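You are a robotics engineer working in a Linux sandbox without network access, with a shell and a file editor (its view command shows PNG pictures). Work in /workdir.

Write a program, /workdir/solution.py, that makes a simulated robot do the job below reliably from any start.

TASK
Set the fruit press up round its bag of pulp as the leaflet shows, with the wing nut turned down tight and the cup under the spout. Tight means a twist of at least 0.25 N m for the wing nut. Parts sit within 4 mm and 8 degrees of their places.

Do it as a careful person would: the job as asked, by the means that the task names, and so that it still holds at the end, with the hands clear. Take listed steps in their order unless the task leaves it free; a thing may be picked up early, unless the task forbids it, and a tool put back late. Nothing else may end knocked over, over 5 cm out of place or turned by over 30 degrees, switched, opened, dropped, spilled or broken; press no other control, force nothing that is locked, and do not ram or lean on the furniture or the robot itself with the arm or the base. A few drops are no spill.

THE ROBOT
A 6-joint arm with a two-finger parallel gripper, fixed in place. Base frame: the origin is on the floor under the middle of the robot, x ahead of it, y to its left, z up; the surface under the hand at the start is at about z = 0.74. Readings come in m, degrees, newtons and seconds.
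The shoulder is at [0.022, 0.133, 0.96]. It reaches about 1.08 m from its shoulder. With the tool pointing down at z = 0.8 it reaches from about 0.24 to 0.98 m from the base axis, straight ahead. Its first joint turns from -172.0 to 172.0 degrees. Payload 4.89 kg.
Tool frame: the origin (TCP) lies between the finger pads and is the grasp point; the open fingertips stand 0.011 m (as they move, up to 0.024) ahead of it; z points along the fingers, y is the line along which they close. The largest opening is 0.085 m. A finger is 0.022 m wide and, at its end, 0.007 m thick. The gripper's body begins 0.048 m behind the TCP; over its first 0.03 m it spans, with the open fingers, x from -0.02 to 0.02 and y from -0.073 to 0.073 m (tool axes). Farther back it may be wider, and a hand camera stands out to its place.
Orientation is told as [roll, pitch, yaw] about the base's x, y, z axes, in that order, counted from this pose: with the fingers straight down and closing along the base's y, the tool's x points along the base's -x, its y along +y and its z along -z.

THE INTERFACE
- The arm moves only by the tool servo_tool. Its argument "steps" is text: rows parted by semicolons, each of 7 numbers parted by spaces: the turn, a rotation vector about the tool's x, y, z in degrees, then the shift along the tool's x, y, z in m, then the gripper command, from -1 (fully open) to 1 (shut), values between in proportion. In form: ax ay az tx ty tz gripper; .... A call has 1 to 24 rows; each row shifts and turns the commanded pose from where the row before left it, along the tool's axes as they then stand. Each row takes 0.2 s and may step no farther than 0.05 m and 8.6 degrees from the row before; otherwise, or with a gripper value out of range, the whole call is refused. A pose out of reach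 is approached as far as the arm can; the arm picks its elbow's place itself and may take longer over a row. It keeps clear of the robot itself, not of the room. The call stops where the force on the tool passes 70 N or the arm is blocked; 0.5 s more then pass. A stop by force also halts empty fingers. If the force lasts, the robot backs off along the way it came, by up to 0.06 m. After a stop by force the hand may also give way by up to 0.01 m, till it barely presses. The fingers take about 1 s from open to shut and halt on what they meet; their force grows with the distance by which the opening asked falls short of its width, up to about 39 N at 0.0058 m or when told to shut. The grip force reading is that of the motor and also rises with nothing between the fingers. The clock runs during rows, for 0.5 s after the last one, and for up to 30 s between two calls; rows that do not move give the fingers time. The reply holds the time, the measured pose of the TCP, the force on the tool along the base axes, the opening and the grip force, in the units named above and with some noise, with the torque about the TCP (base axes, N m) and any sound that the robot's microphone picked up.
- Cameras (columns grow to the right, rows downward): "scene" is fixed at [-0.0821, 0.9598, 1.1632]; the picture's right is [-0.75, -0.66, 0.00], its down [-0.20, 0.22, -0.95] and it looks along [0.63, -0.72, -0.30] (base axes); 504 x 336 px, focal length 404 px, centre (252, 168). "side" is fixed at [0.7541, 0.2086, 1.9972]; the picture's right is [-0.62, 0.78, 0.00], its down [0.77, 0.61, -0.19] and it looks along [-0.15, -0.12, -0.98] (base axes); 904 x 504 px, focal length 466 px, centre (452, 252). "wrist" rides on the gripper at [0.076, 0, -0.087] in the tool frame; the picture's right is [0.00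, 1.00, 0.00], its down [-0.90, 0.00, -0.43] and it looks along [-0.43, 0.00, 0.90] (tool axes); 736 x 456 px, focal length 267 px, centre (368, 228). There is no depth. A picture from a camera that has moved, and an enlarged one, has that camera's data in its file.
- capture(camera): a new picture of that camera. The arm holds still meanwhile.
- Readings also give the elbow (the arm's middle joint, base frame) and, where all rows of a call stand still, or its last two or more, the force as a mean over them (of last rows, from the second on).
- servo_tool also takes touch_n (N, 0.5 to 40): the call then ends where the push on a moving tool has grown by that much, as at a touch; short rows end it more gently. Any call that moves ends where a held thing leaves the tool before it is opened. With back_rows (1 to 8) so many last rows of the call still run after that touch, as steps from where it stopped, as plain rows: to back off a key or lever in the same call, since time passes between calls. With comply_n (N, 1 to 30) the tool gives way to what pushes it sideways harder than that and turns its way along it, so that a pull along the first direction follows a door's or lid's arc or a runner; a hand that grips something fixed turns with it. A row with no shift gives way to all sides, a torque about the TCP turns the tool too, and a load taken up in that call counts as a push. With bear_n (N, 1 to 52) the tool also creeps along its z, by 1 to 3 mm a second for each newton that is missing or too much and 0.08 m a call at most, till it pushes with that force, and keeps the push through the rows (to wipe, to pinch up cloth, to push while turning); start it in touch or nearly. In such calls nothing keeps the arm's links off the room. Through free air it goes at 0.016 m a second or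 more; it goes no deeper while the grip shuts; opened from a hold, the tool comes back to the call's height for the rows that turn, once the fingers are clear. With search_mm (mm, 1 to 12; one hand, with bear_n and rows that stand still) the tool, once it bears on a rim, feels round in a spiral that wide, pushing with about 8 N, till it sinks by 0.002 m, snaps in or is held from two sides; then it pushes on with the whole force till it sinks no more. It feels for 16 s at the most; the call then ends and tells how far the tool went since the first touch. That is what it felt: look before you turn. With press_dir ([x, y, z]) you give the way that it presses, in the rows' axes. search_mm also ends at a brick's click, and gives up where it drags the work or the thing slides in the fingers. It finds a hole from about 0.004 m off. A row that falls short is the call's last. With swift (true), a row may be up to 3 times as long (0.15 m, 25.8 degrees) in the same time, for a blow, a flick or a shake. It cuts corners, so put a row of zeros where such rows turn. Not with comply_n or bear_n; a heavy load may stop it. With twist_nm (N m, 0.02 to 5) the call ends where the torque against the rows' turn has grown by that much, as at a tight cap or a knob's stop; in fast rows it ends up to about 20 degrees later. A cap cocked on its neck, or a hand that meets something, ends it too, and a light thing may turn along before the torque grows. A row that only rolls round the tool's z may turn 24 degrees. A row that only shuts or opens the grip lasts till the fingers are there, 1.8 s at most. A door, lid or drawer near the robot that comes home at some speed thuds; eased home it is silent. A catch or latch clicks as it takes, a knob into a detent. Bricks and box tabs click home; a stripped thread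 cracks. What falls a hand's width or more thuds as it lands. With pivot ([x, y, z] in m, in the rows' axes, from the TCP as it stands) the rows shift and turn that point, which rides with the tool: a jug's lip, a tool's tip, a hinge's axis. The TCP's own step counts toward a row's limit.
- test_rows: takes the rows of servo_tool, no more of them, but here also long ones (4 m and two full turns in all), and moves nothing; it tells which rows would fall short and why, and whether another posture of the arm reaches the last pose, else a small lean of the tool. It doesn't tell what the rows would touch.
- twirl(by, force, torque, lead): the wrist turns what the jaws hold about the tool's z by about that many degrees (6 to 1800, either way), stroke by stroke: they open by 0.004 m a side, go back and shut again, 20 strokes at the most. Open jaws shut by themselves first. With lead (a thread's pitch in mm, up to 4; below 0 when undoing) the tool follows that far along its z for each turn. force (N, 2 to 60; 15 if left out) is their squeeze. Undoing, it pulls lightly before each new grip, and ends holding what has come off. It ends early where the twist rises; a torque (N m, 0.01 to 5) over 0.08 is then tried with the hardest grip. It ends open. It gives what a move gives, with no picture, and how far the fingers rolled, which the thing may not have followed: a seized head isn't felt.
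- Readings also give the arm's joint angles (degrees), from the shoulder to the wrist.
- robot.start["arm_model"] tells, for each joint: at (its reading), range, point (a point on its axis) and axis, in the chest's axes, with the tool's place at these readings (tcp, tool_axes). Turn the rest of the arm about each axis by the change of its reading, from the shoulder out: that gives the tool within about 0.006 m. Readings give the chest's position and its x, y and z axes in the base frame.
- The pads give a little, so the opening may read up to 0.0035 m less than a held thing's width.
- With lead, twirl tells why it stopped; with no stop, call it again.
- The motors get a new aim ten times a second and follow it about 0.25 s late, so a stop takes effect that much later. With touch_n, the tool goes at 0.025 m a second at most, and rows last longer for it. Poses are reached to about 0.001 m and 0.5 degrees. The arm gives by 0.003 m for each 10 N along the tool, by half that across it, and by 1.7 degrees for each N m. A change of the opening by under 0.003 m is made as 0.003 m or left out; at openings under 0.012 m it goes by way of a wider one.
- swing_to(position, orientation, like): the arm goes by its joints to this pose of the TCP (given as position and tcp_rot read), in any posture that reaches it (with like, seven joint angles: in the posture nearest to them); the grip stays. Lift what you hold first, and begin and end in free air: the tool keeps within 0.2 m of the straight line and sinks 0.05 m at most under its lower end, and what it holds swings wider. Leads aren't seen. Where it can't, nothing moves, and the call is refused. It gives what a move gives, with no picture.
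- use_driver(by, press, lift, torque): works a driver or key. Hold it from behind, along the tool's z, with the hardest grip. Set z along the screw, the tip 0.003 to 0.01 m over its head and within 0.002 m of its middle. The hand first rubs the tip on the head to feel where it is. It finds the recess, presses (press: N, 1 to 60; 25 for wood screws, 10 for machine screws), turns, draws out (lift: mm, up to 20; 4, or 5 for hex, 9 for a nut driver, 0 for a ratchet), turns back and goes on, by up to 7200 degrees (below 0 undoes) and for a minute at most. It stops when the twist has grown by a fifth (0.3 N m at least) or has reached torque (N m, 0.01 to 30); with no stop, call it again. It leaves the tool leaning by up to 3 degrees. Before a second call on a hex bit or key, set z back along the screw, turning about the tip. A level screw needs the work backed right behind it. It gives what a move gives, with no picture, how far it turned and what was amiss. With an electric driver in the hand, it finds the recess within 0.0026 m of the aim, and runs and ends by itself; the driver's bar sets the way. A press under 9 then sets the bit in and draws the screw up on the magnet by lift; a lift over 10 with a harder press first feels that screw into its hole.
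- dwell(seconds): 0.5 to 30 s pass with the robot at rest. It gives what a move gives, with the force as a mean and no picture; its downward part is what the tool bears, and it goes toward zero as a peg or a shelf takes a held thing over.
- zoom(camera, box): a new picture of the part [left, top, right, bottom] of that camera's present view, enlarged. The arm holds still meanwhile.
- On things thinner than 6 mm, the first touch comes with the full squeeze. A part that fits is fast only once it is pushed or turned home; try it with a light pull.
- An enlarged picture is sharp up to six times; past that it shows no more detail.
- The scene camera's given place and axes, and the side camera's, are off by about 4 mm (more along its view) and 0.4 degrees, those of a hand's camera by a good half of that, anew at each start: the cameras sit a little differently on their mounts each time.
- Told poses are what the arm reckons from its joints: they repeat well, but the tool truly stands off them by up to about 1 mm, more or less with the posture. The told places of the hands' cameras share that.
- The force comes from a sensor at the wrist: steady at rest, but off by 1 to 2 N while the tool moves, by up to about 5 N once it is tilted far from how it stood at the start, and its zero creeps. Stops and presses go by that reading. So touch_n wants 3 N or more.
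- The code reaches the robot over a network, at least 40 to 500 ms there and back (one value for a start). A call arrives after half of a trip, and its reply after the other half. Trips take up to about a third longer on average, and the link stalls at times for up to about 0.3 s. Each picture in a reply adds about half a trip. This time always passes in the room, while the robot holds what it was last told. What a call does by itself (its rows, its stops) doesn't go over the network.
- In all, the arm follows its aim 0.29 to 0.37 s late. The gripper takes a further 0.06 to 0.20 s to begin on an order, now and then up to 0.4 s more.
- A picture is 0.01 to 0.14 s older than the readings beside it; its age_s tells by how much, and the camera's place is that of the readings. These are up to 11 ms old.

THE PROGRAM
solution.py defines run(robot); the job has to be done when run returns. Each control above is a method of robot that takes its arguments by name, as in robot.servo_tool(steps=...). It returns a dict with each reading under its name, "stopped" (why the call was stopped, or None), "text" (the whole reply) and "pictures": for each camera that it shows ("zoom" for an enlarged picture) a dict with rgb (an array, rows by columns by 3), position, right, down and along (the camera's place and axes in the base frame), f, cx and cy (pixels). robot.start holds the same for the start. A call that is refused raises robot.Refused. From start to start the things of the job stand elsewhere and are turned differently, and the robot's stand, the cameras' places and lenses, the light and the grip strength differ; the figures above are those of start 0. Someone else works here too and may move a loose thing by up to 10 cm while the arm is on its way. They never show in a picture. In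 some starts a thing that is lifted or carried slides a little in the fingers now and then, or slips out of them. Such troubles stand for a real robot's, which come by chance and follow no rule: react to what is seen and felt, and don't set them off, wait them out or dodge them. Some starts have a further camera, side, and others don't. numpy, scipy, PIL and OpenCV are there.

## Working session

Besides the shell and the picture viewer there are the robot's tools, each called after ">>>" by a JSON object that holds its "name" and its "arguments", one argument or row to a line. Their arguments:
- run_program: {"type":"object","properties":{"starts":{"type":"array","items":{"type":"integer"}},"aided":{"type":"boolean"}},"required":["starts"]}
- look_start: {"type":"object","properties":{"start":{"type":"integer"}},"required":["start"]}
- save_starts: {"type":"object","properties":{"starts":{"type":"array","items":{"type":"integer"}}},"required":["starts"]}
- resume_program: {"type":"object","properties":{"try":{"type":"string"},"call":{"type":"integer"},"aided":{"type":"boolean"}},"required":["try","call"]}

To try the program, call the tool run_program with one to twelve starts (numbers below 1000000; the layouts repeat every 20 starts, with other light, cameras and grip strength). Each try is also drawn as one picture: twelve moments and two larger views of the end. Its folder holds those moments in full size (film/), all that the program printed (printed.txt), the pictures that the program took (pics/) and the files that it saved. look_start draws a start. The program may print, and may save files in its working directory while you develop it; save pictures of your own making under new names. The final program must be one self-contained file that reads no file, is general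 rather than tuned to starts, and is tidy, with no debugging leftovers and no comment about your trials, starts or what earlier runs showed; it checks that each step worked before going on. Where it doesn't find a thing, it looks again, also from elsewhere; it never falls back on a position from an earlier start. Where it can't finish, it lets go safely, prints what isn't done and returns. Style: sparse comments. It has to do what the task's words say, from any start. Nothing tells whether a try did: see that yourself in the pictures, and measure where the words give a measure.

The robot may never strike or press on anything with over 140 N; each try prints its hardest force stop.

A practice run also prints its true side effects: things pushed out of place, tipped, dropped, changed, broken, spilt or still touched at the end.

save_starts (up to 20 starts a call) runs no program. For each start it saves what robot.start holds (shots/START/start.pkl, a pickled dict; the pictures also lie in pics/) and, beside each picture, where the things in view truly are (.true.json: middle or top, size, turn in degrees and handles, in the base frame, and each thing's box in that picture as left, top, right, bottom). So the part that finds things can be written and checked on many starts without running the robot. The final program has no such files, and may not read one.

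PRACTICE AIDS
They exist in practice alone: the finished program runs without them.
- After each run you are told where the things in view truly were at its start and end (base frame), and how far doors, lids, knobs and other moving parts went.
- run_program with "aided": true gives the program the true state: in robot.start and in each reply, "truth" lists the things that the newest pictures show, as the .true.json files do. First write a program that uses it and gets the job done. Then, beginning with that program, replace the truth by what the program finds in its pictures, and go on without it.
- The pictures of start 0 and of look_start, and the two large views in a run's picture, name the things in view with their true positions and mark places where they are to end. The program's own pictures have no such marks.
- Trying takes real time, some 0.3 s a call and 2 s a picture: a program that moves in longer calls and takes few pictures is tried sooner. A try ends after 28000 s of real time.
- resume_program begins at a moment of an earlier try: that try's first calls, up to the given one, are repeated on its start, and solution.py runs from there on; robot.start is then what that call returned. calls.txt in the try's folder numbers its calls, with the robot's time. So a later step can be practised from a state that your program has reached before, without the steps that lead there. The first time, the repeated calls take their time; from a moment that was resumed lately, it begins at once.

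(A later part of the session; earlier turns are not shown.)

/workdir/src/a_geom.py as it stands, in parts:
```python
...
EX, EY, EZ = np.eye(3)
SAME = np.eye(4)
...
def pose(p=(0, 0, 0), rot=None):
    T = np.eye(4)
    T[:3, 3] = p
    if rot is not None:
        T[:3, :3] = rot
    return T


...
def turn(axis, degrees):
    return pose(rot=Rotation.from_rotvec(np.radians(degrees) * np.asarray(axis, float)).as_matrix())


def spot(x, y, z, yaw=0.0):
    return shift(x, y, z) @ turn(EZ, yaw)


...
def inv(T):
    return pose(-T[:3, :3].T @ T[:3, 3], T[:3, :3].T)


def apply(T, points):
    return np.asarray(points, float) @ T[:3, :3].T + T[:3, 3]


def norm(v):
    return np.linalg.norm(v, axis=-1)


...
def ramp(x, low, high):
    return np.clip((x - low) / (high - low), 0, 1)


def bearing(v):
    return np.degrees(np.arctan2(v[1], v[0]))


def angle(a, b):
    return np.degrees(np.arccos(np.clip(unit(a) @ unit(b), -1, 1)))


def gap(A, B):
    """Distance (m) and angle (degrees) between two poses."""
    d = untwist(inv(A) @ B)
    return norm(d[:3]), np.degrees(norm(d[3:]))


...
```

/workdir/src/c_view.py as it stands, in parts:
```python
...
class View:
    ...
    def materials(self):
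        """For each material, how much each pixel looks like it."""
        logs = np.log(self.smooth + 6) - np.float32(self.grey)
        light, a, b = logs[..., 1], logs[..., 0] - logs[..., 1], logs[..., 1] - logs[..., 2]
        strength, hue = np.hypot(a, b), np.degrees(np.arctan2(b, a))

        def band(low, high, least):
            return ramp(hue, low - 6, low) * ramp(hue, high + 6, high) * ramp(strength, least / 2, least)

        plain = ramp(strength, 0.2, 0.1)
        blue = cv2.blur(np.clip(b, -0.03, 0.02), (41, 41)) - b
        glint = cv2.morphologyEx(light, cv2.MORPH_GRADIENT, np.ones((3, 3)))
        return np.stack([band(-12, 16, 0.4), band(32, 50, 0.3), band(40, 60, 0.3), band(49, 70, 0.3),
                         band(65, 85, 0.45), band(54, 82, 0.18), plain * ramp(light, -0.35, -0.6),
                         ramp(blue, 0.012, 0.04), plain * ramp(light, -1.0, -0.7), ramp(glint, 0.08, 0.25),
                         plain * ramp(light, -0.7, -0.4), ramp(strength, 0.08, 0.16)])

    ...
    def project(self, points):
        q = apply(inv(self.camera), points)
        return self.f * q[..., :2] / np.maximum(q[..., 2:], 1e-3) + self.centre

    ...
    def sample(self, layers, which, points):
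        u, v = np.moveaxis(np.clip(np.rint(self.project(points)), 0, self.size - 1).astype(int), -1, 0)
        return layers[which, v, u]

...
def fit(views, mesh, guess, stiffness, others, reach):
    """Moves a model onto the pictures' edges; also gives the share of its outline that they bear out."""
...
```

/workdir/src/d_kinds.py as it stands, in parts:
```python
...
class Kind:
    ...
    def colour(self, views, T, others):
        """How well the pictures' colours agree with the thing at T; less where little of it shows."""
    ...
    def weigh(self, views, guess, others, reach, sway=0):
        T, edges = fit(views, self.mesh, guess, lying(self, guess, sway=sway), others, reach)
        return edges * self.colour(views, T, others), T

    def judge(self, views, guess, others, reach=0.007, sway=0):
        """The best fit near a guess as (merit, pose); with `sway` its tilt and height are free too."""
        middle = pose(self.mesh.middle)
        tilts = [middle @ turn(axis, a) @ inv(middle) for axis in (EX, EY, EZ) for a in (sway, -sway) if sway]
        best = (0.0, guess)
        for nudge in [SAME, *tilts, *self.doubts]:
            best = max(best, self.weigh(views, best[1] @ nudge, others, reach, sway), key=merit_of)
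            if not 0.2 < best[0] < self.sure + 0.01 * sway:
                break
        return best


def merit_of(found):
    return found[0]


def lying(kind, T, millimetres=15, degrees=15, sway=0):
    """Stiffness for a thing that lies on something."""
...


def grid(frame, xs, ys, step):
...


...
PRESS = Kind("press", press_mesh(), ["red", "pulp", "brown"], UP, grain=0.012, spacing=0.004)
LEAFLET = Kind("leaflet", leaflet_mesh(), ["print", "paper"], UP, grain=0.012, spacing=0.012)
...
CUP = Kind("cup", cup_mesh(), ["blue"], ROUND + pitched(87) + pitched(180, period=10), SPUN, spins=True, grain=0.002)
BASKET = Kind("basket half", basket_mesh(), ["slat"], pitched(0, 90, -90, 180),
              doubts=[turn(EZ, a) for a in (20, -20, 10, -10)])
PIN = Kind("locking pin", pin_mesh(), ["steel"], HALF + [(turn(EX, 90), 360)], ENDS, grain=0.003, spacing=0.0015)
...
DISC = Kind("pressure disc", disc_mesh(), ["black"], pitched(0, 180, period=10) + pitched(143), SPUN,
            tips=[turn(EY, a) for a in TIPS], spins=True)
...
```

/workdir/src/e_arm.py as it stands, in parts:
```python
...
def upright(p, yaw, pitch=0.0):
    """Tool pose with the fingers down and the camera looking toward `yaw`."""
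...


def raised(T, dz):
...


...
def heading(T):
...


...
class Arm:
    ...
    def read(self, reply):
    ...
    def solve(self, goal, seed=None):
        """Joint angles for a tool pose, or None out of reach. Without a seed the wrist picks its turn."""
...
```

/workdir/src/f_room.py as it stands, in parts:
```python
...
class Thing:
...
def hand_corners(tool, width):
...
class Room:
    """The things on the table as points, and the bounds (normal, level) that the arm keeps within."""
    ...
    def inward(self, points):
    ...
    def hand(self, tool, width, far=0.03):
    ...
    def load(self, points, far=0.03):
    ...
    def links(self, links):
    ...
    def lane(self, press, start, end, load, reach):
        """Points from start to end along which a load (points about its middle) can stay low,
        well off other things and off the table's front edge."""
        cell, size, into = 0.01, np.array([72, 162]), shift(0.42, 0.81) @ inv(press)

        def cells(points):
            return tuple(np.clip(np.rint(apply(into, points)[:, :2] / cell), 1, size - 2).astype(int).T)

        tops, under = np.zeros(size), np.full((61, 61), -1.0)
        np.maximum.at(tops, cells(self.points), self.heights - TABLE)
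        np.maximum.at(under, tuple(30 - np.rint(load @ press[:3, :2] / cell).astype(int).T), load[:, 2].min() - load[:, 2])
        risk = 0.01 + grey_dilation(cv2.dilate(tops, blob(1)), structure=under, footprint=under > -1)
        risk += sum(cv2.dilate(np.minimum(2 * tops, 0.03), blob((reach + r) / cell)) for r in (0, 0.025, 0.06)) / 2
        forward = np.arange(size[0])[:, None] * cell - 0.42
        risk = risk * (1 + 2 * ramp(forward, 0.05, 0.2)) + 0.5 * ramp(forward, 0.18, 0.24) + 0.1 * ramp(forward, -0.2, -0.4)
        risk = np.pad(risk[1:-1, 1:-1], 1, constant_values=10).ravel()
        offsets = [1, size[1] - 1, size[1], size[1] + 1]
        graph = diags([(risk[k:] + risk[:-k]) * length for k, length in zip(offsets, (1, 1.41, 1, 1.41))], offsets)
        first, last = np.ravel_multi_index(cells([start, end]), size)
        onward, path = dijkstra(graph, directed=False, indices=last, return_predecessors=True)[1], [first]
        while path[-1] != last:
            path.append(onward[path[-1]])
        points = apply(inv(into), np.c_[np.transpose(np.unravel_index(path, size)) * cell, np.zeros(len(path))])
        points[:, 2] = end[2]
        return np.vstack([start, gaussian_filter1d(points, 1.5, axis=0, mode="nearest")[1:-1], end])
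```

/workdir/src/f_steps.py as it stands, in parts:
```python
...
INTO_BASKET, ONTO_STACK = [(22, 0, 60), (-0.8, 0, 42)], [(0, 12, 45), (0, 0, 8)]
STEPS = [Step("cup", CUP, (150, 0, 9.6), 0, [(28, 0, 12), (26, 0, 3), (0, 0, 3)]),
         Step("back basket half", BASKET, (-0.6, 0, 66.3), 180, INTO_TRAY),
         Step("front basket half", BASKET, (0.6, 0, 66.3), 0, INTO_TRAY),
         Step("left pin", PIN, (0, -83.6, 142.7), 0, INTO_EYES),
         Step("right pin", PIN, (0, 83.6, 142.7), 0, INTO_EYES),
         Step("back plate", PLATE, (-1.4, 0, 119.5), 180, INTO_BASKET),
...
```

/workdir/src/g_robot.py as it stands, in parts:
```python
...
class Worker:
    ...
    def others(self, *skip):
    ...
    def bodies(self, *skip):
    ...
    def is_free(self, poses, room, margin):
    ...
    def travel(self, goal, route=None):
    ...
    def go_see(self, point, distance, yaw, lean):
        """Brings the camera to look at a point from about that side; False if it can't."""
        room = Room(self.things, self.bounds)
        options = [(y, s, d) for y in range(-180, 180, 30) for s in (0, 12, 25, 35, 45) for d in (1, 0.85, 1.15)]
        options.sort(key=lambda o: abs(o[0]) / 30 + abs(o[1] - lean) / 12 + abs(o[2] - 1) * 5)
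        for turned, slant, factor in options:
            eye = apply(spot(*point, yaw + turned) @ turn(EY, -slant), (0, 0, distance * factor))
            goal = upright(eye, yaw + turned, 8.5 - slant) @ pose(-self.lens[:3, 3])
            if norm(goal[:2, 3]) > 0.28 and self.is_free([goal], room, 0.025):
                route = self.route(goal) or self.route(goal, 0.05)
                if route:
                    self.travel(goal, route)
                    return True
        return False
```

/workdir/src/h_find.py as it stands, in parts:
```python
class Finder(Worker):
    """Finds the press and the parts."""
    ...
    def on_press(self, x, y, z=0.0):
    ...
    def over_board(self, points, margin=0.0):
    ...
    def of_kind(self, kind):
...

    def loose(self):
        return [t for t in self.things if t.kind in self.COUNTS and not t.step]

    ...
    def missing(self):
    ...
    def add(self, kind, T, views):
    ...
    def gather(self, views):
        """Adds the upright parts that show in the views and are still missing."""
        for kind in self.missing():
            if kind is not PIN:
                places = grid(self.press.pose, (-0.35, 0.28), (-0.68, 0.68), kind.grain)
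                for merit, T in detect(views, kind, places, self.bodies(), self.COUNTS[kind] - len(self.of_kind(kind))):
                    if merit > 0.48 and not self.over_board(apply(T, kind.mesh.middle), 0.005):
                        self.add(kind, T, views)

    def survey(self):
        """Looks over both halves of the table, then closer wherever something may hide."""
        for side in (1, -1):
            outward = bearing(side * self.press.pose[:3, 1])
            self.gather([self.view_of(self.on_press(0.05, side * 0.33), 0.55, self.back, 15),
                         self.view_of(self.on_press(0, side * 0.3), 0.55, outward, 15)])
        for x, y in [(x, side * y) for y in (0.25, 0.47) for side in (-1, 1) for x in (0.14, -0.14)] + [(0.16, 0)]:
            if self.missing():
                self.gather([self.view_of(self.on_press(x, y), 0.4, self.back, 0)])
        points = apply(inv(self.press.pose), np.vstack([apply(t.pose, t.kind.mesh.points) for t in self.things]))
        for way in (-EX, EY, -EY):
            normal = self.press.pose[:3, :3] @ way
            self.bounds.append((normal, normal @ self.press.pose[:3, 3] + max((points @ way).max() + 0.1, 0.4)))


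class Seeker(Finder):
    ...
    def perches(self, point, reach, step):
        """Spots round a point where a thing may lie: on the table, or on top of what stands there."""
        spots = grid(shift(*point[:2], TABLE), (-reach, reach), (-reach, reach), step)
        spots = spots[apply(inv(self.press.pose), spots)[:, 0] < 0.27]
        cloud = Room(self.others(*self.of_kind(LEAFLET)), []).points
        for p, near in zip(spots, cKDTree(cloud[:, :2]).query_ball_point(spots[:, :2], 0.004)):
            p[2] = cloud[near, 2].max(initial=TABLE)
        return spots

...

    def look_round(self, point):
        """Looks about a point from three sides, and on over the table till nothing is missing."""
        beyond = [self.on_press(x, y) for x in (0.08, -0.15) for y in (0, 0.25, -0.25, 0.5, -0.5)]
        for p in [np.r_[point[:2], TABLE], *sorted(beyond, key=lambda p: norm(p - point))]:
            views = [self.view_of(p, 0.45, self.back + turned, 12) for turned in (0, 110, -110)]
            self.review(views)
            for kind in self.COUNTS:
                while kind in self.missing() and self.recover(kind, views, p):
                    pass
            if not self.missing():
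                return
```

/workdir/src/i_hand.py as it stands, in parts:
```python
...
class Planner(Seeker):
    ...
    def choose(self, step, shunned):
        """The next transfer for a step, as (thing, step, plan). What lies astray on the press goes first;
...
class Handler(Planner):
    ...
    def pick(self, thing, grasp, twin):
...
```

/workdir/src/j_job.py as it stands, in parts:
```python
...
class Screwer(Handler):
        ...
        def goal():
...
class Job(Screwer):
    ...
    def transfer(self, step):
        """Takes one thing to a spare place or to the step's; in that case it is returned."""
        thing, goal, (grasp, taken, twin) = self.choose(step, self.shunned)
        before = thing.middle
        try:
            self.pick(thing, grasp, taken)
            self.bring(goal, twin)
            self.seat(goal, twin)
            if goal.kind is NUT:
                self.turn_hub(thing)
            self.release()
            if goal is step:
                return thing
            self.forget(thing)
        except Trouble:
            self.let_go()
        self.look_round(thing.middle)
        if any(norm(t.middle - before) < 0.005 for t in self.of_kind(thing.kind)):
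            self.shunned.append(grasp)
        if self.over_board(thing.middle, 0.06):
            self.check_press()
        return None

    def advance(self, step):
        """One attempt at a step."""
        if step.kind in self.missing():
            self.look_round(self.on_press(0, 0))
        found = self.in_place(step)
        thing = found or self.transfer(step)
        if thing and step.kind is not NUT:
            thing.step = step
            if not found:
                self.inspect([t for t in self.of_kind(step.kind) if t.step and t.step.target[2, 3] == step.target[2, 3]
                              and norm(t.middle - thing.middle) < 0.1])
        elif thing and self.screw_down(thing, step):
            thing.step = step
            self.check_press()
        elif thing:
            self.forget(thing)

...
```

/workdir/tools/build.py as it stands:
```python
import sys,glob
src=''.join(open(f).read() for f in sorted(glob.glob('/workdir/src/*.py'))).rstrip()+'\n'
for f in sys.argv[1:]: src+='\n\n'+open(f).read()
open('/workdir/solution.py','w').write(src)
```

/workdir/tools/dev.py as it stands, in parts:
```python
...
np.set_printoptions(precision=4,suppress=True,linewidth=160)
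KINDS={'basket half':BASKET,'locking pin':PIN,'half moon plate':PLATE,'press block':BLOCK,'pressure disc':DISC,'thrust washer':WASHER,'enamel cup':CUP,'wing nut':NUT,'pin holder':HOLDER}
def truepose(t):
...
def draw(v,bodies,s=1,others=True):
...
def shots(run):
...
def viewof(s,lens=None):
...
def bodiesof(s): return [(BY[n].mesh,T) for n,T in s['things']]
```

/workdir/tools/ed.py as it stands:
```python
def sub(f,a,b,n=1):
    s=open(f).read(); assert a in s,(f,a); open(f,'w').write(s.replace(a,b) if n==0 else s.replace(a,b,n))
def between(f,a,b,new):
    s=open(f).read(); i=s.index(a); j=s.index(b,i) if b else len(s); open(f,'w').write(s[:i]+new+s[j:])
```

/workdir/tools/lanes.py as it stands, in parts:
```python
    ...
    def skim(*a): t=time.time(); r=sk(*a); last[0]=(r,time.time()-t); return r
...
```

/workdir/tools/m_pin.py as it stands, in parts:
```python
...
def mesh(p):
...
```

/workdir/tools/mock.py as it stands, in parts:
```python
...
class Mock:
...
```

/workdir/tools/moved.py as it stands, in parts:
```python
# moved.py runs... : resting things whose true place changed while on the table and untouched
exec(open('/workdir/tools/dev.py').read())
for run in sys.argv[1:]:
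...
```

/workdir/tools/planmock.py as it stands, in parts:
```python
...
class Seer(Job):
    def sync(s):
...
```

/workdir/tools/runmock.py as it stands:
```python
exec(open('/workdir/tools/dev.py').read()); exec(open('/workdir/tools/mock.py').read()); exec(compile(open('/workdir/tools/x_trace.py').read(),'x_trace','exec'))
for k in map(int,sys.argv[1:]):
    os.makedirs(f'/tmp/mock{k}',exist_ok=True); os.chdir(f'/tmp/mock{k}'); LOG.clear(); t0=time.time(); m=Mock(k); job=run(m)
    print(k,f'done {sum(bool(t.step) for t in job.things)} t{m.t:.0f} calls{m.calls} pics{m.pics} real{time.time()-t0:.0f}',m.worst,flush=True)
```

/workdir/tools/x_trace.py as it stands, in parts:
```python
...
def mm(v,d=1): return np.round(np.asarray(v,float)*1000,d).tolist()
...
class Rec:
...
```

View /workdir/v/m.png

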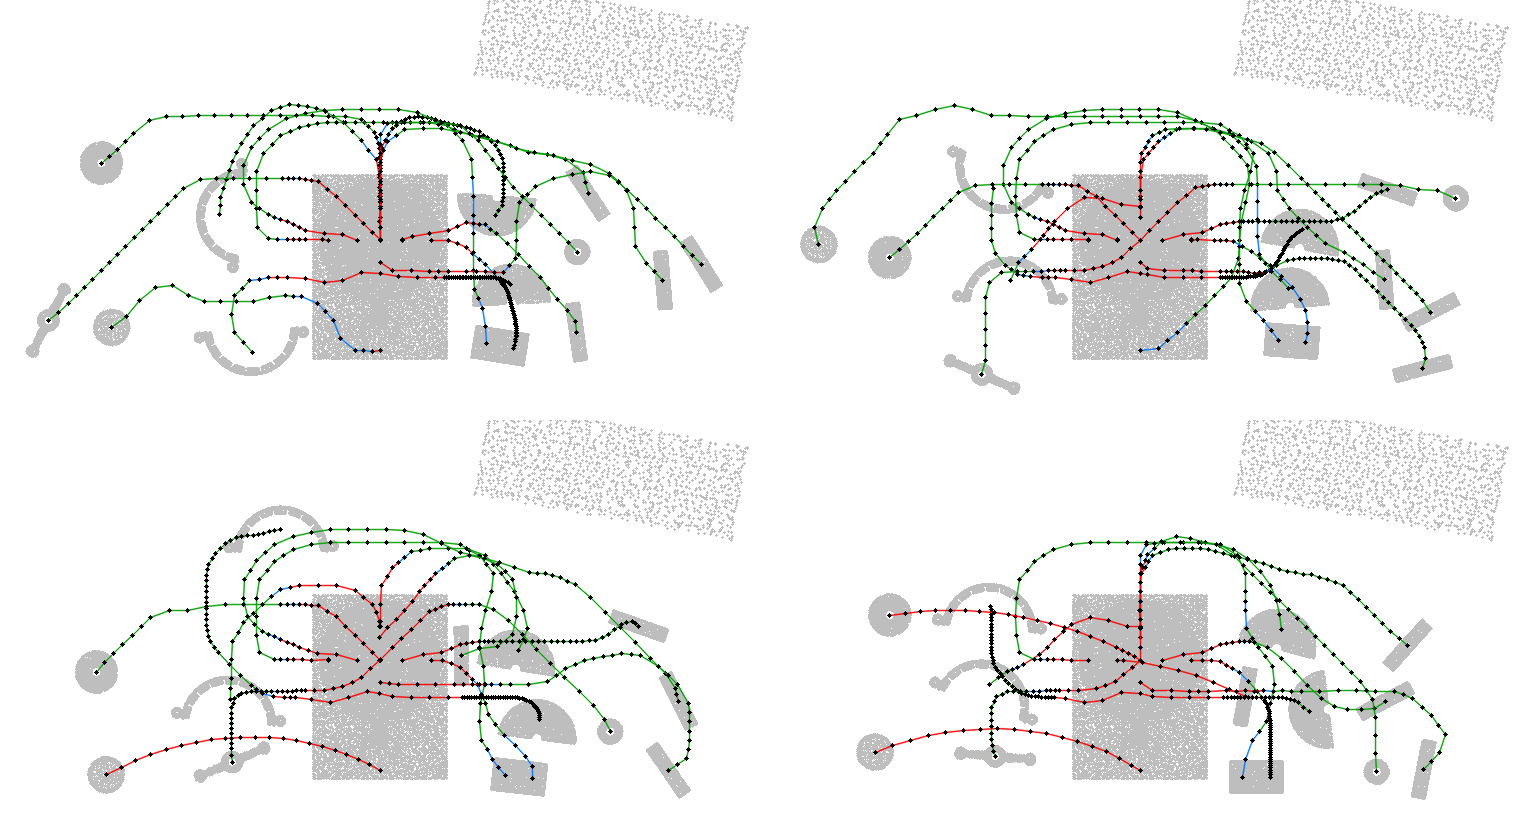

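```bash
cd /workdir; export OMP_NUM_THREADS=1; sed -i 's/last\[0\]\[0\]\[2\]/last[0][0][3]/' tools/lanes.py; cat > /tmp/c.py <<'E'
exec(open('/workdir/tools/planmock.py').read().split("def trial")[0])
for k in (0,13,8):
    m=Mock(k); rec=Rec(m); job=Seer(rec); job.m=m; job.sync()
    pts=apply(inv(m.P),np.vstack([apply(t.pose,t.kind.mesh.points) for t in m.things]))
    for way in (-EX,EY,-EY): n=m.P[:3,:3]@way; job.bounds.append((n,n@m.P[:3,3]+max((pts@way).max()+.1,.4)))
    thing,goal,(g,tk,tw)=job.choose(STEPS[0],[]); job.pick(thing,g,tk)
    G=job.press.pose@goal.target@goal.way[0]@tw@inv(job.grip); room=Room(job.others(job.held),job.bounds)
    print(k,'goal yaw',round(heading(G)-bearing(m.P[:3,0])),'lean',round(angle(G[:3,2],-EZ)),'hand',[round(1000*room.hand(raised(G,d),job.arm.width)) for d in np.arange(0,.08,.01)],'load',room.load(apply(G@job.grip,CUP.cloud)),'links',room.links(job.arm.links(job.arm.solve(G))))
    old=job.is_free; seen=[]
    def f(p,r,mg):
        x=old(p,r,mg); seen.append((p[0],x)); return x
    job.is_free=f; w=job.skim(G,room)
    if not w:
        bad=[T for (T,x),(U,y) in zip(seen,seen[1:]) if not x and U[2,3]<T[2,3]]
        for T in bad[:1]+bad[-1:]: T=raised(T,-.15); q=job.arm.solve(T); print('  bad',mm(apply(inv(m.P),T[:3,3]),0),q,room.hand(T,job.arm.width),room.inward(hand_corners(T,job.arm.width)),q is not None and room.links(job.arm.links(q)))
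E
python3 /tmp/c.py
```

```text
0 goal yaw 195 lean 0 hand [18, 22, 22, 22, 24, 30, 30, 30] load 0.008025994242708055 links 0.05
13 goal yaw -180 lean 0 hand [27, 30, 30, 30, 30, 30, 30, 30] load 0.00790320509621726 links 0.05
  bad [132.0, -530.0, 185.0] [ -9.2476  27.9317  87.5102 115.4472  89.9981 -13.4377] 0.0034798436643442843 0.0034798436643442843 0.012318411841009944
  bad [-104.0, -520.0, 185.0] [-19.1481  53.1263  43.9068  97.0383  89.9981  -7.3926] 0.0036975203765534648 0.0036975203765534648 0.022231086725818347
8 goal yaw -165 lean 0 hand [18, 22, 22, 22, 24, 30, 30, 30] load 0.008025994242707998 links 0.05
  bad [30.0, -490.0, 185.0] [ 33.9164  61.8222  27.225   89.0494  90.0045 -13.2553] 0.007717405656835763 0.007717405656835763 0.017664414024433348
  bad [-204.0, -160.0, 185.0] None 0.03 0.25430382295890896 False
```

```bash
cd /workdir; export OMP_NUM_THREADS=1; python3 - <<'E'
exec(open('tools/ed.py').read())
between('src/f_room.py','        forward = np.arange','        offsets =','''        local = np.dstack([*np.indices(size) * cell, np.zeros(size)])
        spots, forward = apply(inv(into), local), local[..., 0] - 0.42
        risk = risk * (1 + 2 * ramp(forward, 0.05, 0.2)) + 0.5 * ramp(forward, 0.185, 0.24)
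        risk += 0.4 * ramp(norm(spots[..., :2]), 0.84, 0.92)
        risk += sum(0.4 * ramp(spots @ normal - level, -0.15, -0.09) for normal, level in self.bounds)
        risk = np.pad(risk[1:-1, 1:-1], 1, constant_values=10).ravel()
''')
between('src/f_room.py','        points = apply(inv(into), np.c_[np.transpose',None,'''        points = gaussian_filter1d(spots.reshape(-1, 3)[path], 1.5, axis=0, mode="nearest")
        return np.vstack([start, points[1:-1] * (1, 1, 0) + end[2] * EZ, end])


''')
sub('src/f_steps.py','[(28, 0, 12), (26, 0, 3), (0, 0, 3)]','[(33, 0, 13), (30, 0, 3), (0, 0, 3)]')
E
(python3 tools/lanes.py 13 8 3 5 7 9 11 15 17 19 > /tmp/l1.txt 2>&1) & python3 tools/lanes.py 0 1 2 4 6 10 12 14 16 18 > /tmp/l0.txt 2>&1 & sleep 570; cat /tmp/l0.txt /tmp/l1.txt | sed -E 's/np.float64//; s/ [0-9]+\/[0-9]+//g'
```

```text
0 0 81s ((0.0017), 'half moon plate', 95) cup 68|bas 132|bas 132|loc 166|loc 166|hal 180|hal 188|pre 190|pre 190|pre 210|pre 210|pre 252|thr 252|win 252
1 0 80s ((0.0017), 'half moon plate', 90) cup 36|bas 132|bas 132|loc 166|loc 166|hal 180|hal 180|pre 190|pre 190|pre 210|pre 210|pre 252|thr 252|win 252
2 0 86s ((0.0017), 'half moon plate', 88) cup 100|bas 132|bas 252|loc 172|loc 166|hal 188|hal 188|pre 252|pre 190|pre 210|pre 210|pre 252|thr 252|win 252
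4 0 80s ((0.0017), 'half moon plate', 89) cup 44|bas 132|bas 132|loc 172|loc 166|[(11, 3, False), (12, 2, False)]|hal* 260|hal 188|pre 252|pre 190|pre 210|pre 210|pre 252|thr 252|win 252
6 0 81s ((0.0017), 'half moon plate', 92) cup 100|bas 252|bas 132|loc 166|loc 166|hal 180|hal 180|pre 190|pre 190|pre 210|pre 210|pre 252|thr 252|win 252
10 0 83s ((0.0017), 'half moon plate', 90) cup 44|bas 132|bas 132|loc 166|loc 166|hal 180|hal 236|pre 190|pre 190|pre 210|pre 210|pre 252|thr 252|win 252
13 0 139s ((0.0017), 'half moon plate', 91) cup 68|bas 132|bas 132|loc 166|loc 166|hal 179|hal 180|pre 190|pre 190|pre 210|pre 210|pre 252|thr 252|win 252
8 0 90s ((0.0017), 'half moon plate', 91) cup 44|bas 132|bas 132|loc 172|loc 166|hal 180|hal 180|pre 252|pre 190|pre 210|pre 210|pre 252|thr 252|win 252
3 0 89s ((0.0017), 'half moon plate', 91) cup 60|bas 252|bas 156|loc 172|loc 166|hal 188|hal 188|pre 252|pre 190|pre 210|pre 210|pre 252|thr 252|win 252
5 0 80s ((0.0017), 'half moon plate', 92) cup 36|bas 132|bas 132|loc 166|loc 166|hal 180|hal 188|pre 190|pre 190|pre 210|pre 210|pre 252|thr 252|win 252
7 0 84s ((0.0017), 'half moon plate', 92) cup 68|bas 132|bas 132|loc 166|loc 166|hal 180|hal 188|pre 190|pre 190|pre 210|pre 210|pre 252|thr 252|win 252
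9 0 84s ((0.0017), 'half moon plate', 95) cup 36|bas 132|bas 132|loc 166|loc 166|hal 179|hal 188|pre 190|pre 190|pre 210|pre 210|pre 252|thr 252|win 252
```

```bash
cd /workdir; export OMP_NUM_THREADS=1; grep -n 'gone' runs/016_start*/log.txt | sed 's/runs.016_//; s/.log.txt:[0-9]*://; s/ review gone//' | tr -s ' ' | paste -sd';' | cut -c1-1500; cat > /tmp/c.py <<'E'
exec(open('/workdir/tools/dev.py').read())
S,d=shots('016_start5'); ns=sorted(S); log=open('/workdir/runs/016_start5/log.txt').read().split('\n')
ends=[int(l.split()[0]) for l in log if 'gone' in l and 'disc' in l][:2]; ims=[]
for e in ends:
    vs=[viewof(S[n]) for n in ns if n<=e][-3:]; s=S[max(n for n in ns if n<=e)]; B=bodiesof(s); i=[n for n,_ in s['things']].index('pressure disc'); T=B[i][1]; O=B[:i]+B[i+1:]
    for v in vs:
        sees=v.sees(apply(T,DISC.skin),O).mean(); U,sup=fit([v],DISC.mesh,T,lying(DISC,T),O,.004)
        print(e,round(sees,2),'sup',round(sup,2),'col',round(DISC.colour([v],U,O),2),mm(gap(U,T)[0]) if 'mm' in globals() else round(gap(U,T)[0]*1000,1))
        if sees>.6:
            im=draw(v,[(DISC.mesh,T)],3); c=(v.project(T[:3,3])*3).astype(int); im=np.pad(im,((200,200),(200,200),(0,0))); ims.append(im[c[1]+50:c[1]+350,c[0]+50:c[0]+350])
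cv2.imwrite('/workdir/v/m.png',np.hstack(ims))
E
python3 /tmp/c.py
```

```text
start3 109 ['pressure disc'];start3 168 ['pressure disc'];start3 276 ['pressure disc'];start3 332 ['pressure disc'];start3 427 ['pressure disc'];start3 483 ['pressure disc'];start3 581 ['pressure disc'];start3 637 ['pressure disc'];start3 732 ['pressure disc'];start3 875 ['pressure disc'];start3 931 ['pressure disc'];start5 175 ['pressure disc'];start5 313 ['pressure disc'];start5 428 ['pressure disc'];start5 579 ['pressure disc'];start5 670 ['pressure disc'];start5 1013 ['pressure disc'];start5 1103 ['pressure disc'];start5 1159 ['pressure disc'];start5 1249 ['pressure disc'];start5 1404 ['pressure disc'];start5 1494 ['pressure disc'];start5 1649 ['pressure disc'];start9 328 ['half moon plate']
175 0.0 sup 0.0 col 0.0 0.0
175 0.0 sup 0.0 col 0.0 0.0
175 1.0 sup 0.78 col 0.37 1.2
313 0.0 sup 0.0 col 0.0 0.0
313 1.0 sup 0.81 col 0.43 1.3
313 1.0 sup 0.79 col 0.48 1.5
```

View /workdir/v/m.png

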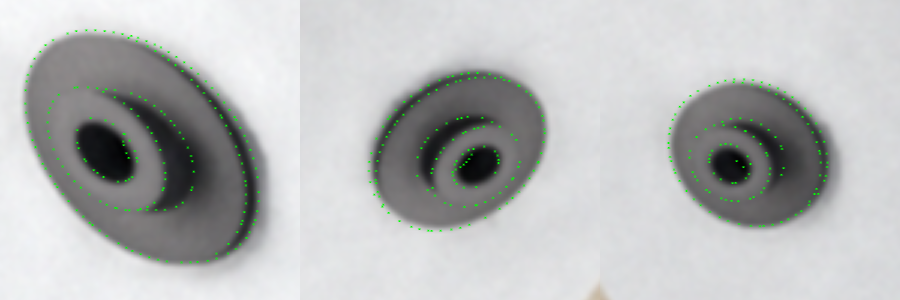

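```bash
cat /tmp/l0.txt /tmp/l1.txt | sed -E 's/np.float64//; s/ [0-9]+\/[0-9]+//g' | awk '$1==12||$1==14||$1==16||$1==18||$1==11||$1==15||$1==17||$1==19'
```

```text
12 0 89s ((0.0017), 'half moon plate', 88) cup 44|bas 252|bas 132|loc 172|loc 166|hal 180|hal 180|pre 252|pre 190|pre 210|pre 210|pre 252|thr 252|win 252
```

```bash
cd /workdir; export OMP_NUM_THREADS=1; cat > /tmp/c.py <<'E'
exec(open('/workdir/tools/dev.py').read())
for run in [r for r in sorted(os.listdir('runs')) if r[:3] in('015','016')]:
    try: S,d=shots(run)
    except Exception: continue
    out=[]
    for n,s in list(S.items())[:90]:
        names=[a for a,_ in s['things']]
        if 'pressure disc' not in names or 'file' not in s: continue
        B=bodiesof(s); i=names.index('pressure disc'); T=B[i][1]
        if T[2,3]>.745: continue
        v=viewof(s); a=np.radians(np.arange(0,360,20)); ring_=lambda r,z:apply(T,np.c_[r*np.cos(a),r*np.sin(a),z+0*a])
        if v.sees(ring_(.045,0),B).mean()<.7: continue
        L=(np.log(v.smooth+6)-np.float32(v.grey))[...,1]; out.append((np.median(v.sample(L[None],0,ring_(.026,.006))),np.median(v.sample(L[None],0,ring_(.05,0)))))
    o=np.array(out)
    if len(o): print(run,len(o),'grey',np.round(np.exp(s['grey'][1])),'disc',np.round(np.percentile(o[:,0],[0,50,100]),2),'table',np.round(np.percentile(o[:,1],[0,100]),2),'ratio max',round((o[:,0]-o[:,1]).max(),2))
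E
python3 /tmp/c.py
```

```text
015_start1 1 grey 141.0 disc [-0.73 -0.73 -0.73] table [0.28 0.28] ratio max -1.02
015_start10 14 grey 146.0 disc [-0.99 -0.85 -0.75] table [0.04 0.25] ratio max -0.94
015_start11 2 grey 160.0 disc [-0.73 -0.67 -0.62] table [0.23 0.29] ratio max -0.91
015_start14 1 grey 155.0 disc [-0.74 -0.74 -0.74] table [0.27 0.27] ratio max -1.01
015_start17 1 grey 173.0 disc [-0.79 -0.79 -0.79] table [0.22 0.22] ratio max -1.01
015_start19 2 grey 152.0 disc [-0.72 -0.66 -0.59] table [0.29 0.34] ratio max -0.94
015_start6 4 grey 133.0 disc [-0.76 -0.71 -0.58] table [0.32 0.37] ratio max -0.92
015_start7 5 grey 157.0 disc [-0.92 -0.86 -0.66] table [0.13 0.24] ratio max -0.91
015_start8 1 grey 132.0 disc [-0.73 -0.73 -0.73] table [0.28 0.28] ratio max -1.01
016_start12 4 grey 133.0 disc [-0.26 -0.14 -0.09] table [-0.13  0.07] ratio max -0.11
016_start2 20 grey 159.0 disc [-0.88 -0.77 -0.47] table [0.21 0.4 ] ratio max -0.81
016_start3 22 grey 105.0 disc [-0.71 -0.48 -0.02] table [0.43 0.65] ratio max -0.66
016_start4 4 grey 134.0 disc [-0.72 -0.66 -0.63] table [0.33 0.35] ratio max -0.98
016_start5 8 grey 171.0 disc [-0.71 -0.52 -0.3 ] table [0.25 0.36] ratio max -0.66
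016_start9 13 grey 128.0 disc [-0.82 -0.48 -0.19] table [0.21 0.45] ratio max -0.64
```

```bash
cd /workdir; export OMP_NUM_THREADS=1; cat > /tmp/c.py <<'E'
exec(open('/workdir/tools/dev.py').read())
S,d=shots('016_start12'); print([ (np.round(x['centre'],3)) for c in d['calls'] for x in (c[2].get('truth') or []) if 'disc' in x['name']][:1])
ims=[]
for n,s in list(S.items())[:12]:
    names=[a for a,_ in s['things']]
    if 'pressure disc' in names:
        T=bodiesof(s)[names.index('pressure disc')][1]; print(n,T[:3,3]); break
prev=[m for m in S if m<n][-2:]
for m in prev: ims.append(draw(viewof(S[m]),[(DISC.mesh,T)]))
cv2.imwrite('v/m.png',np.hstack([cv2.resize(i,(736,456)) for i in ims]))
E
python3 /tmp/c.py; grep survey runs/016_start12/log.txt | cut -c1-80
```

```text
[array([0.907, 0.525, 0.749])]
27 [ 0.6207 -0.0785  0.74  ]
  33 survey missing [] lens [0.4,1.9,-2.6][-0.0,-0.1,-0.1] press [779.9, 99.9, 7
```

View /workdir/v/m.png

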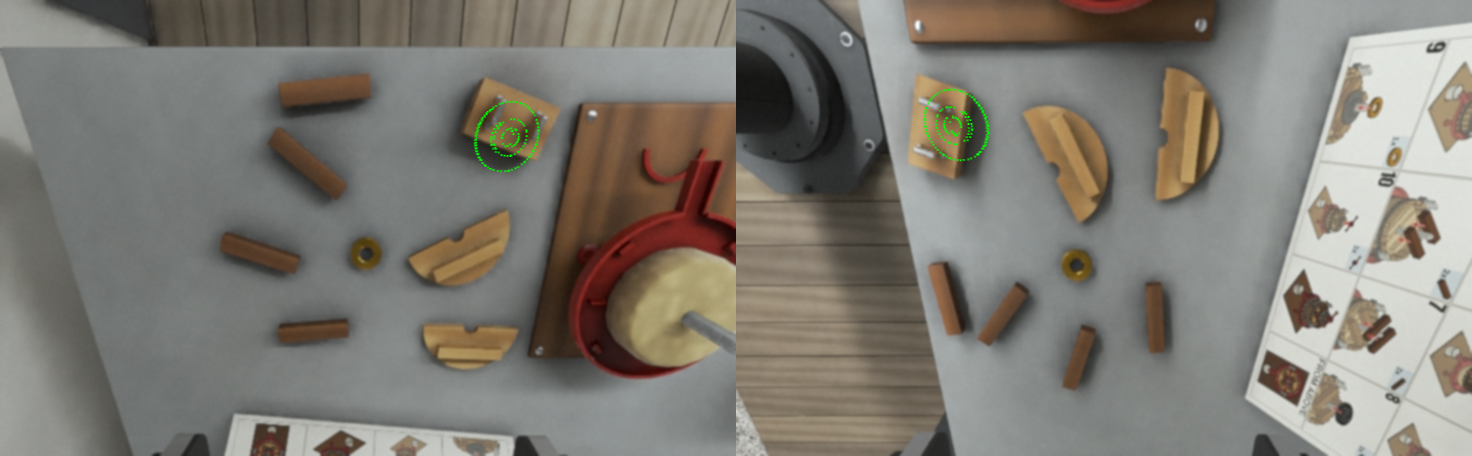

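```bash
cd /workdir; export OMP_NUM_THREADS=1; python3 - <<'E'
exec(open('tools/ed.py').read())
sub('src/c_view.py','''        plain = ramp(strength, 0.2, 0.1)
''','''        plain = ramp(strength, 0.2, 0.1)
        light = light - np.median(np.append(light[(plain > 0.5) & (light > -0.3)], np.zeros(5000)))
''')
sub('src/c_view.py','plain * ramp(light, -0.35, -0.6)','plain * ramp(light, -0.45, -0.7)')
sub('src/c_view.py','plain * ramp(light, -1.0, -0.7)','plain * ramp(light, -1.2, -0.9)')
sub('src/c_view.py','plain * ramp(light, -0.7, -0.4)','plain * ramp(light, -0.9, -0.6)')
between('src/h_find.py','                    if merit > 0.48 and not','    def survey','''                    free = self.surroundings().load(apply(T, kind.cloud)) > 0.002
                    if merit > 0.48 and free and not self.over_board(apply(T, kind.mesh.middle), 0.005):
                        self.add(kind, T, views)

''')
sub('src/h_find.py','''    def loose(self):''','''    def surroundings(self):
        return Room(self.others(*self.of_kind(LEAFLET)), [])

    def loose(self):''')
sub('src/h_find.py','cloud = Room(self.others(*self.of_kind(LEAFLET)), []).points','cloud = self.surroundings().points')
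sub('src/h_find.py','''    def look_round(self, point):
        """Looks about a point from three sides, and on over the table till nothing is missing."""''','''    def look_round(self, point, wanted):
        """Looks about a point from three sides, and on over the table till none of the wanted kind is missing."""''')
sub('src/h_find.py','''            if not self.missing():
                return''','''            if wanted not in self.missing():
                return''')
sub('src/j_job.py','self.look_round(thing.middle)','self.look_round(thing.middle, thing.kind)')
sub('src/j_job.py','self.look_round(self.on_press(0, 0))','self.look_round(self.on_press(0, 0), step.kind)')
between('src/g_robot.py','        for turned, slant, factor in options:',None,'''        goals = (upright(apply(spot(*point, yaw + turned) @ turn(EY, -slant), (0, 0, distance * factor)), yaw + turned, 8.5 - slant)
                 @ pose(-self.lens[:3, 3]) for turned, slant, factor in options)
        refused = []
        for goal in goals:
            fresh = all(norm((goal - T)[:3, 3]) > 0.08 for T in refused)
            if fresh and len(refused) < 8 and norm(goal[:2, 3]) > 0.28 and self.is_free([goal], room, 0.025):
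                route = self.route(goal) or self.route(goal, 0.05)
                if route:
                    self.travel(goal, route)
                    return True
                refused.append(goal)
        return False


''')
E
grep -h TEST runs/016_start5/log.txt | sed -E 's/^ *[0-9]+ //; s/[0-9]+/N/g' | cut -c1-200 | sort | uniq -c | sort -rn | head -3; cat /tmp/l0.txt /tmp/l1.txt | sed -E 's/np.float64//; s/ [0-9]+\/[0-9]+//g' | awk '$1==14||$1==16||$1==18||$1==11||$1==15||$1==17||$1==19'
cat > tools/surveys.py <<'E'
# surveys.py runs : repeats the survey's finding on recorded pictures
exec(open('/workdir/tools/dev.py').read())
for run in sys.argv[1:]:
    S,d=shots(run); end=[int(l.split()[0]) for l in open(f'/workdir/runs/{run}/log.txt') if ' survey ' in l][0]
    ns=[n for n in S if n<=end and any(a=='press' for a,_ in S[n]['things']) and abs(S[n]['grey'][0]-5)>1e-6]; f=Finder.__new__(Finder); s=S[ns[0]]
    f.press=Thing(PRESS,s['things'][0][1]); f.things=[f.press]; v=viewof(s)
    lf=detect([v],LEAFLET,grid(f.press.pose,(-0.6,0.2),(-0.7,0.7),LEAFLET.grain),f.bodies(),1); old=[T for a,T in S[ns[1]]['things'] if a=='leaflet']
    f.things+=[Thing(LEAFLET,T) for m,T in lf if m>.12]; ms=[]; od=detect
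    def detect(*a):
        r=od(*a); ms.extend((a[1].name[:7],round(m,2)) for m,T in r if a[1] in(DISC,CUP)); return r
    for g in [ns[1:3],ns[3:5]]+[[n] for n in ns[5:]]: f.gather([viewof(S[n]) for n in g])
    detect=od; tr=[x for c in d['calls'][:end] for x in c[2].get('truth') or []]
    bad=[t.kind.name for t in f.loose() if min([norm(x['centre']-t.middle) for x in tr if t.kind.name in x['name']]+[1])>.008]
    print(run,'leaf',round(lf[0][0],2),old and round(gap(old[0],lf[0][1])[0],3),'missing',[k.name for k in f.missing()],'bad',bad,*[f'{a}{b}' for a,b in ms],flush=True)
E
python3 tools/surveys.py 016_start{12,2,3,4,5,9} 015_start{1,10} & python3 tools/surveys.py 015_start{11,14,16,17,19,6,7,8}; wait
```

```text
    148 TEST would fall short: row N, N, N, N, N, N, N, N (row N: the arm would meet the robot's body; short by N.N m and N.N degrees; no clear posture reaches the last pose from here; it does with the 
     76 TEST would fall short: row N, N, N, N, N, N, N, N, N (row N: the arm would meet the robot's body; short by N.N m and N.N degrees; no clear posture reaches the last pose from here; it does with 
     58 TEST would fall short: row N, N, N, N, N, N, N (row N: the arm would meet the robot's body; short by N.N m and N.N degrees; no clear posture reaches the last pose from here; it does with the tool
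14 0 89s ((0.0017), 'half moon plate', 93) cup 52|bas 132|bas 132|loc 172|loc 166|hal 179|hal 180|pre 252|pre 190|pre 210|pre 210|pre 252|thr 252|win 252
11 0 91s ((0.0017), 'half moon plate', 91) cup 30|bas 132|bas 132|loc 172|loc 166|[(20, 1, False)]|hal* 260|hal 180|pre 252|pre 190|pre 210|pre 210|pre 252|thr 252|win 252
016_start12 leaf 0.34 0.0 missing [] bad [] pressur0.27 cup0.01 pressur0.79 cup0.59
015_start11 leaf 0.36 0.0 missing [] bad [] pressur0.16 cup0.07 pressur0.72 cup0.9
016_start2 leaf 0.36 0.0 missing [] bad [] pressur0.24 cup0.01 pressur0.92 cup0.81
015_start14 leaf 0.34 0.0 missing ['basket half'] bad [] pressur0.16 cup0.01 pressur0.62 cup0.82
016_start3 leaf 0.38 0.0 missing [] bad [] pressur0.16 cup0.01 pressur0.82 cup0.8
015_start16 leaf 0.36 0.0 missing [] bad [] pressur0.23 pressur0.84 cup0.82
016_start4 leaf 0.33 0.0 missing [] bad [] pressur0.08 cup0.0 pressur0.78 cup0.81
015_start17 leaf 0.35 0.0 missing ['wing nut'] bad [] pressur0.2 cup0.01 pressur0.83 cup0.75
016_start5 leaf 0.37 0.0 missing [] bad [] pressur0.12 cup0.04 pressur0.67 cup0.74
015_start19 leaf 0.34 0.0 missing [] bad [] pressur0.13 cup0.01 pressur0.78 cup0.89
016_start9 leaf 0.37 0.0 missing [] bad [] pressur0.22 cup0.02 pressur0.8 cup0.78
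015_start6 leaf 0.25 0.0 missing [] bad [] pressur0.16 cup0.0 pressur0.85 cup0.7
015_start1 leaf 0.39 0.0 missing [] bad [] pressur0.26 cup0.0 pressur0.86 cup0.83
015_start7 leaf 0.35 0.0 missing [] bad [] pressur0.15 cup0.02 pressur0.95 cup0.77
015_start10 leaf 0.34 0.0 missing [] bad [] pressur0.13 cup0.07 pressur0.9 cup0.88
015_start8 leaf 0.4 0.0 missing [] bad [] pressur0.15 cup0.0 pressur0.89 cup0.82
```

```bash
cd /workdir; export OMP_NUM_THREADS=1; python3 - <<'E'
exec(open('tools/ed.py').read())
sub('src/h_find.py','free = self.surroundings().load(apply(T, kind.cloud)) > 0.002','free = np.mean(self.surroundings().tree.query(apply(T, kind.cloud))[0] < 0.003) < 0.05')
E
python3 tools/surveys.py 015_start{14,17}; python3 tools/runmock.py 4 ; cat /tmp/l0.txt /tmp/l1.txt | sed -E 's/np.float64//; s/ [0-9]+\/[0-9]+//g' | awk '$1==16||$1==18||$1==15||$1==17||$1==19'; python3 tools/build.py tools/x_trace.py
```

```text
015_start14 leaf 0.34 0.0 missing [] bad ['basket half'] pressur0.16 cup0.01 pressur0.62 cup0.82
015_start17 leaf 0.35 0.0 missing [] bad [] pressur0.2 cup0.01 pressur0.83 cup0.75
troubles: 0
4 done 14 t634 calls272 pics75 real135 (np.float64(-0.0035), 'wing nut', 264)
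16 0 87s ((0.0017), 'half moon plate', 75) cup 36|bas 132|bas 132|loc 166|loc 166|hal 180|[(24, 3, False)]|hal* 260|pre 252|pre 190|pre 210|pre 210|pre 252|thr 252|win 252
18 0 142s ((0.0017), 'half moon plate', 91) cup 68|empty|bas* 260|bas 164|loc 166|loc 166|hal 180|hal 180|pre 190|pre 190|pre 210|pre 210|pre 252|thr 252|win 252
15 0 86s ((0.0017), 'half moon plate', 92) cup 36|bas 132|bas 156|loc 172|loc 166|empty|hal* 185|hal 188|pre 252|pre 190|pre 210|pre 210|pre 252|thr 252|win 252
17 0 139s ((0.0017), 'half moon plate', 88) cup 92|bas 132|bas 156|loc 166|loc 166|hal 180|hal 180|pre 190|pre 190|pre 210|pre 210|pre 252|thr 252|win 252
19 0 74s ((0.0017), 'half moon plate', 90) cup 100|bas 132|bas 164|loc 166|loc 166|hal 180|hal 180|pre 190|pre 190|pre 210|pre 210|pre 252|thr 252|win 252
```

```bash
cd /workdir; export OMP_NUM_THREADS=1; cat > /tmp/c.py <<'E'
import sys; sys.argv=['x','015_start14']
exec(open('/workdir/tools/surveys.py').read())
print([np.round(t.middle,3) for t in f.of_kind(BASKET)],{tuple(np.round(x['centre'],3)) for x in tr if 'basket' in x['name']}, [np.round(apply(T,BASKET.mesh.middle),3) for a,T in S[min(n for n in S if n>end)]['things'] if 'basket' in a])
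ims=[draw(viewof(S[n]),[t.body for t in f.of_kind(BASKET)]) for n in ns[3:5]]; cv2.imwrite('v/m.png',np.hstack([cv2.resize(i,(736,456)) for i in ims]))
E
python3 /tmp/c.py | sed 's/np.float64//g'
```

```text
015_start14 leaf 0.34 0.0 missing [] bad ['basket half'] pressur0.16 cup0.01 pressur0.62 cup0.82
[array([0.876, 0.401, 0.784]), array([0.723, 0.391, 0.784])] {((0.716), (0.366), (0.784)), ((0.876), (0.401), (0.784))} [array([0.876, 0.401, 0.784]), array([0.723, 0.391, 0.784])]
```

View /workdir/v/m.png

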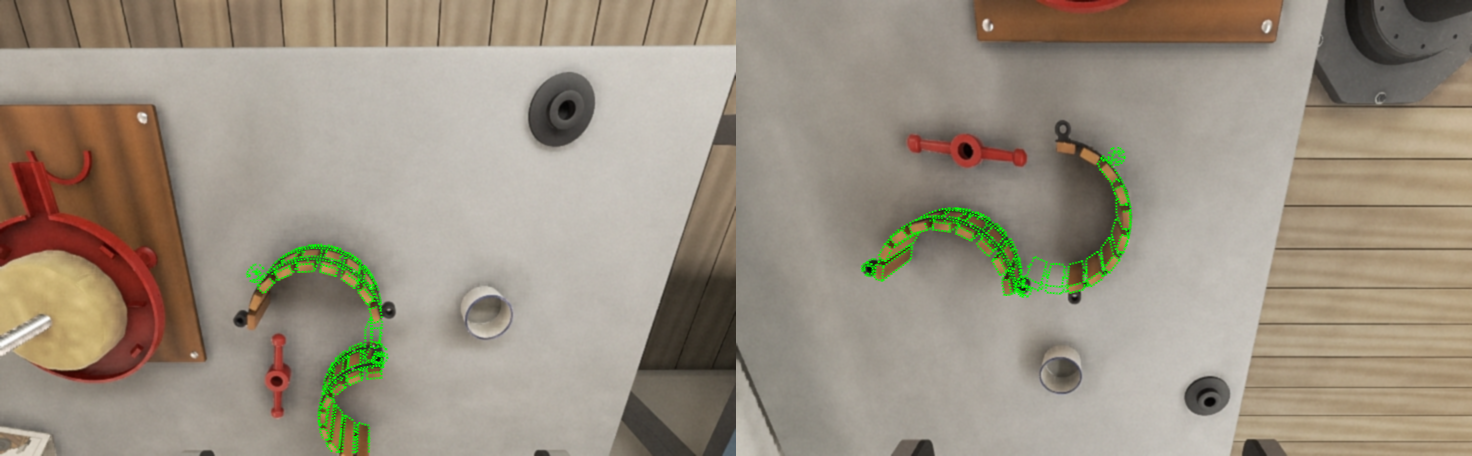

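```bash
cd /workdir; export OMP_NUM_THREADS=1; python3 - <<'E'
exec(open('tools/ed.py').read())
between('src/d_kinds.py','        for nudge in [SAME, *tilts','\n\ndef merit_of','''        nudges = [SAME, *tilts, *self.doubts]
        while nudges:
            merit, T = self.weigh(views, best[1] @ nudges[0], others, reach, sway)
            nudges = nudges if best[0] and merit > best[0] + 0.03 else nudges[1:]
            best = max(best, (merit, T), key=merit_of)
            if not 0.2 < best[0] < self.sure + 0.01 * sway:
                break
        return best
''')
sub('src/d_kinds.py','for a in (20, -20, 10, -10)]','for a in (20, -20, 10, -10, 40, -40)]')
E
python3 tools/surveys.py 015_start{14,17} & python3 tools/surveys.py 016_start{12,2}; wait; python3 tools/build.py tools/x_trace.py
```

```text
016_start12 leaf 0.34 0.0 missing [] bad [] pressur0.27 cup0.01 pressur0.79 cup0.59
015_start14 leaf 0.34 0.005 missing [] bad [] pressur0.16 cup0.0 pressur0.62 cup0.82
016_start2 leaf 0.36 0.0 missing [] bad [] pressur0.24 cup0.01 pressur0.92 cup0.81
015_start17 leaf 0.35 0.0 missing [] bad [] pressur0.2 cup0.01 pressur0.83 cup0.75
```

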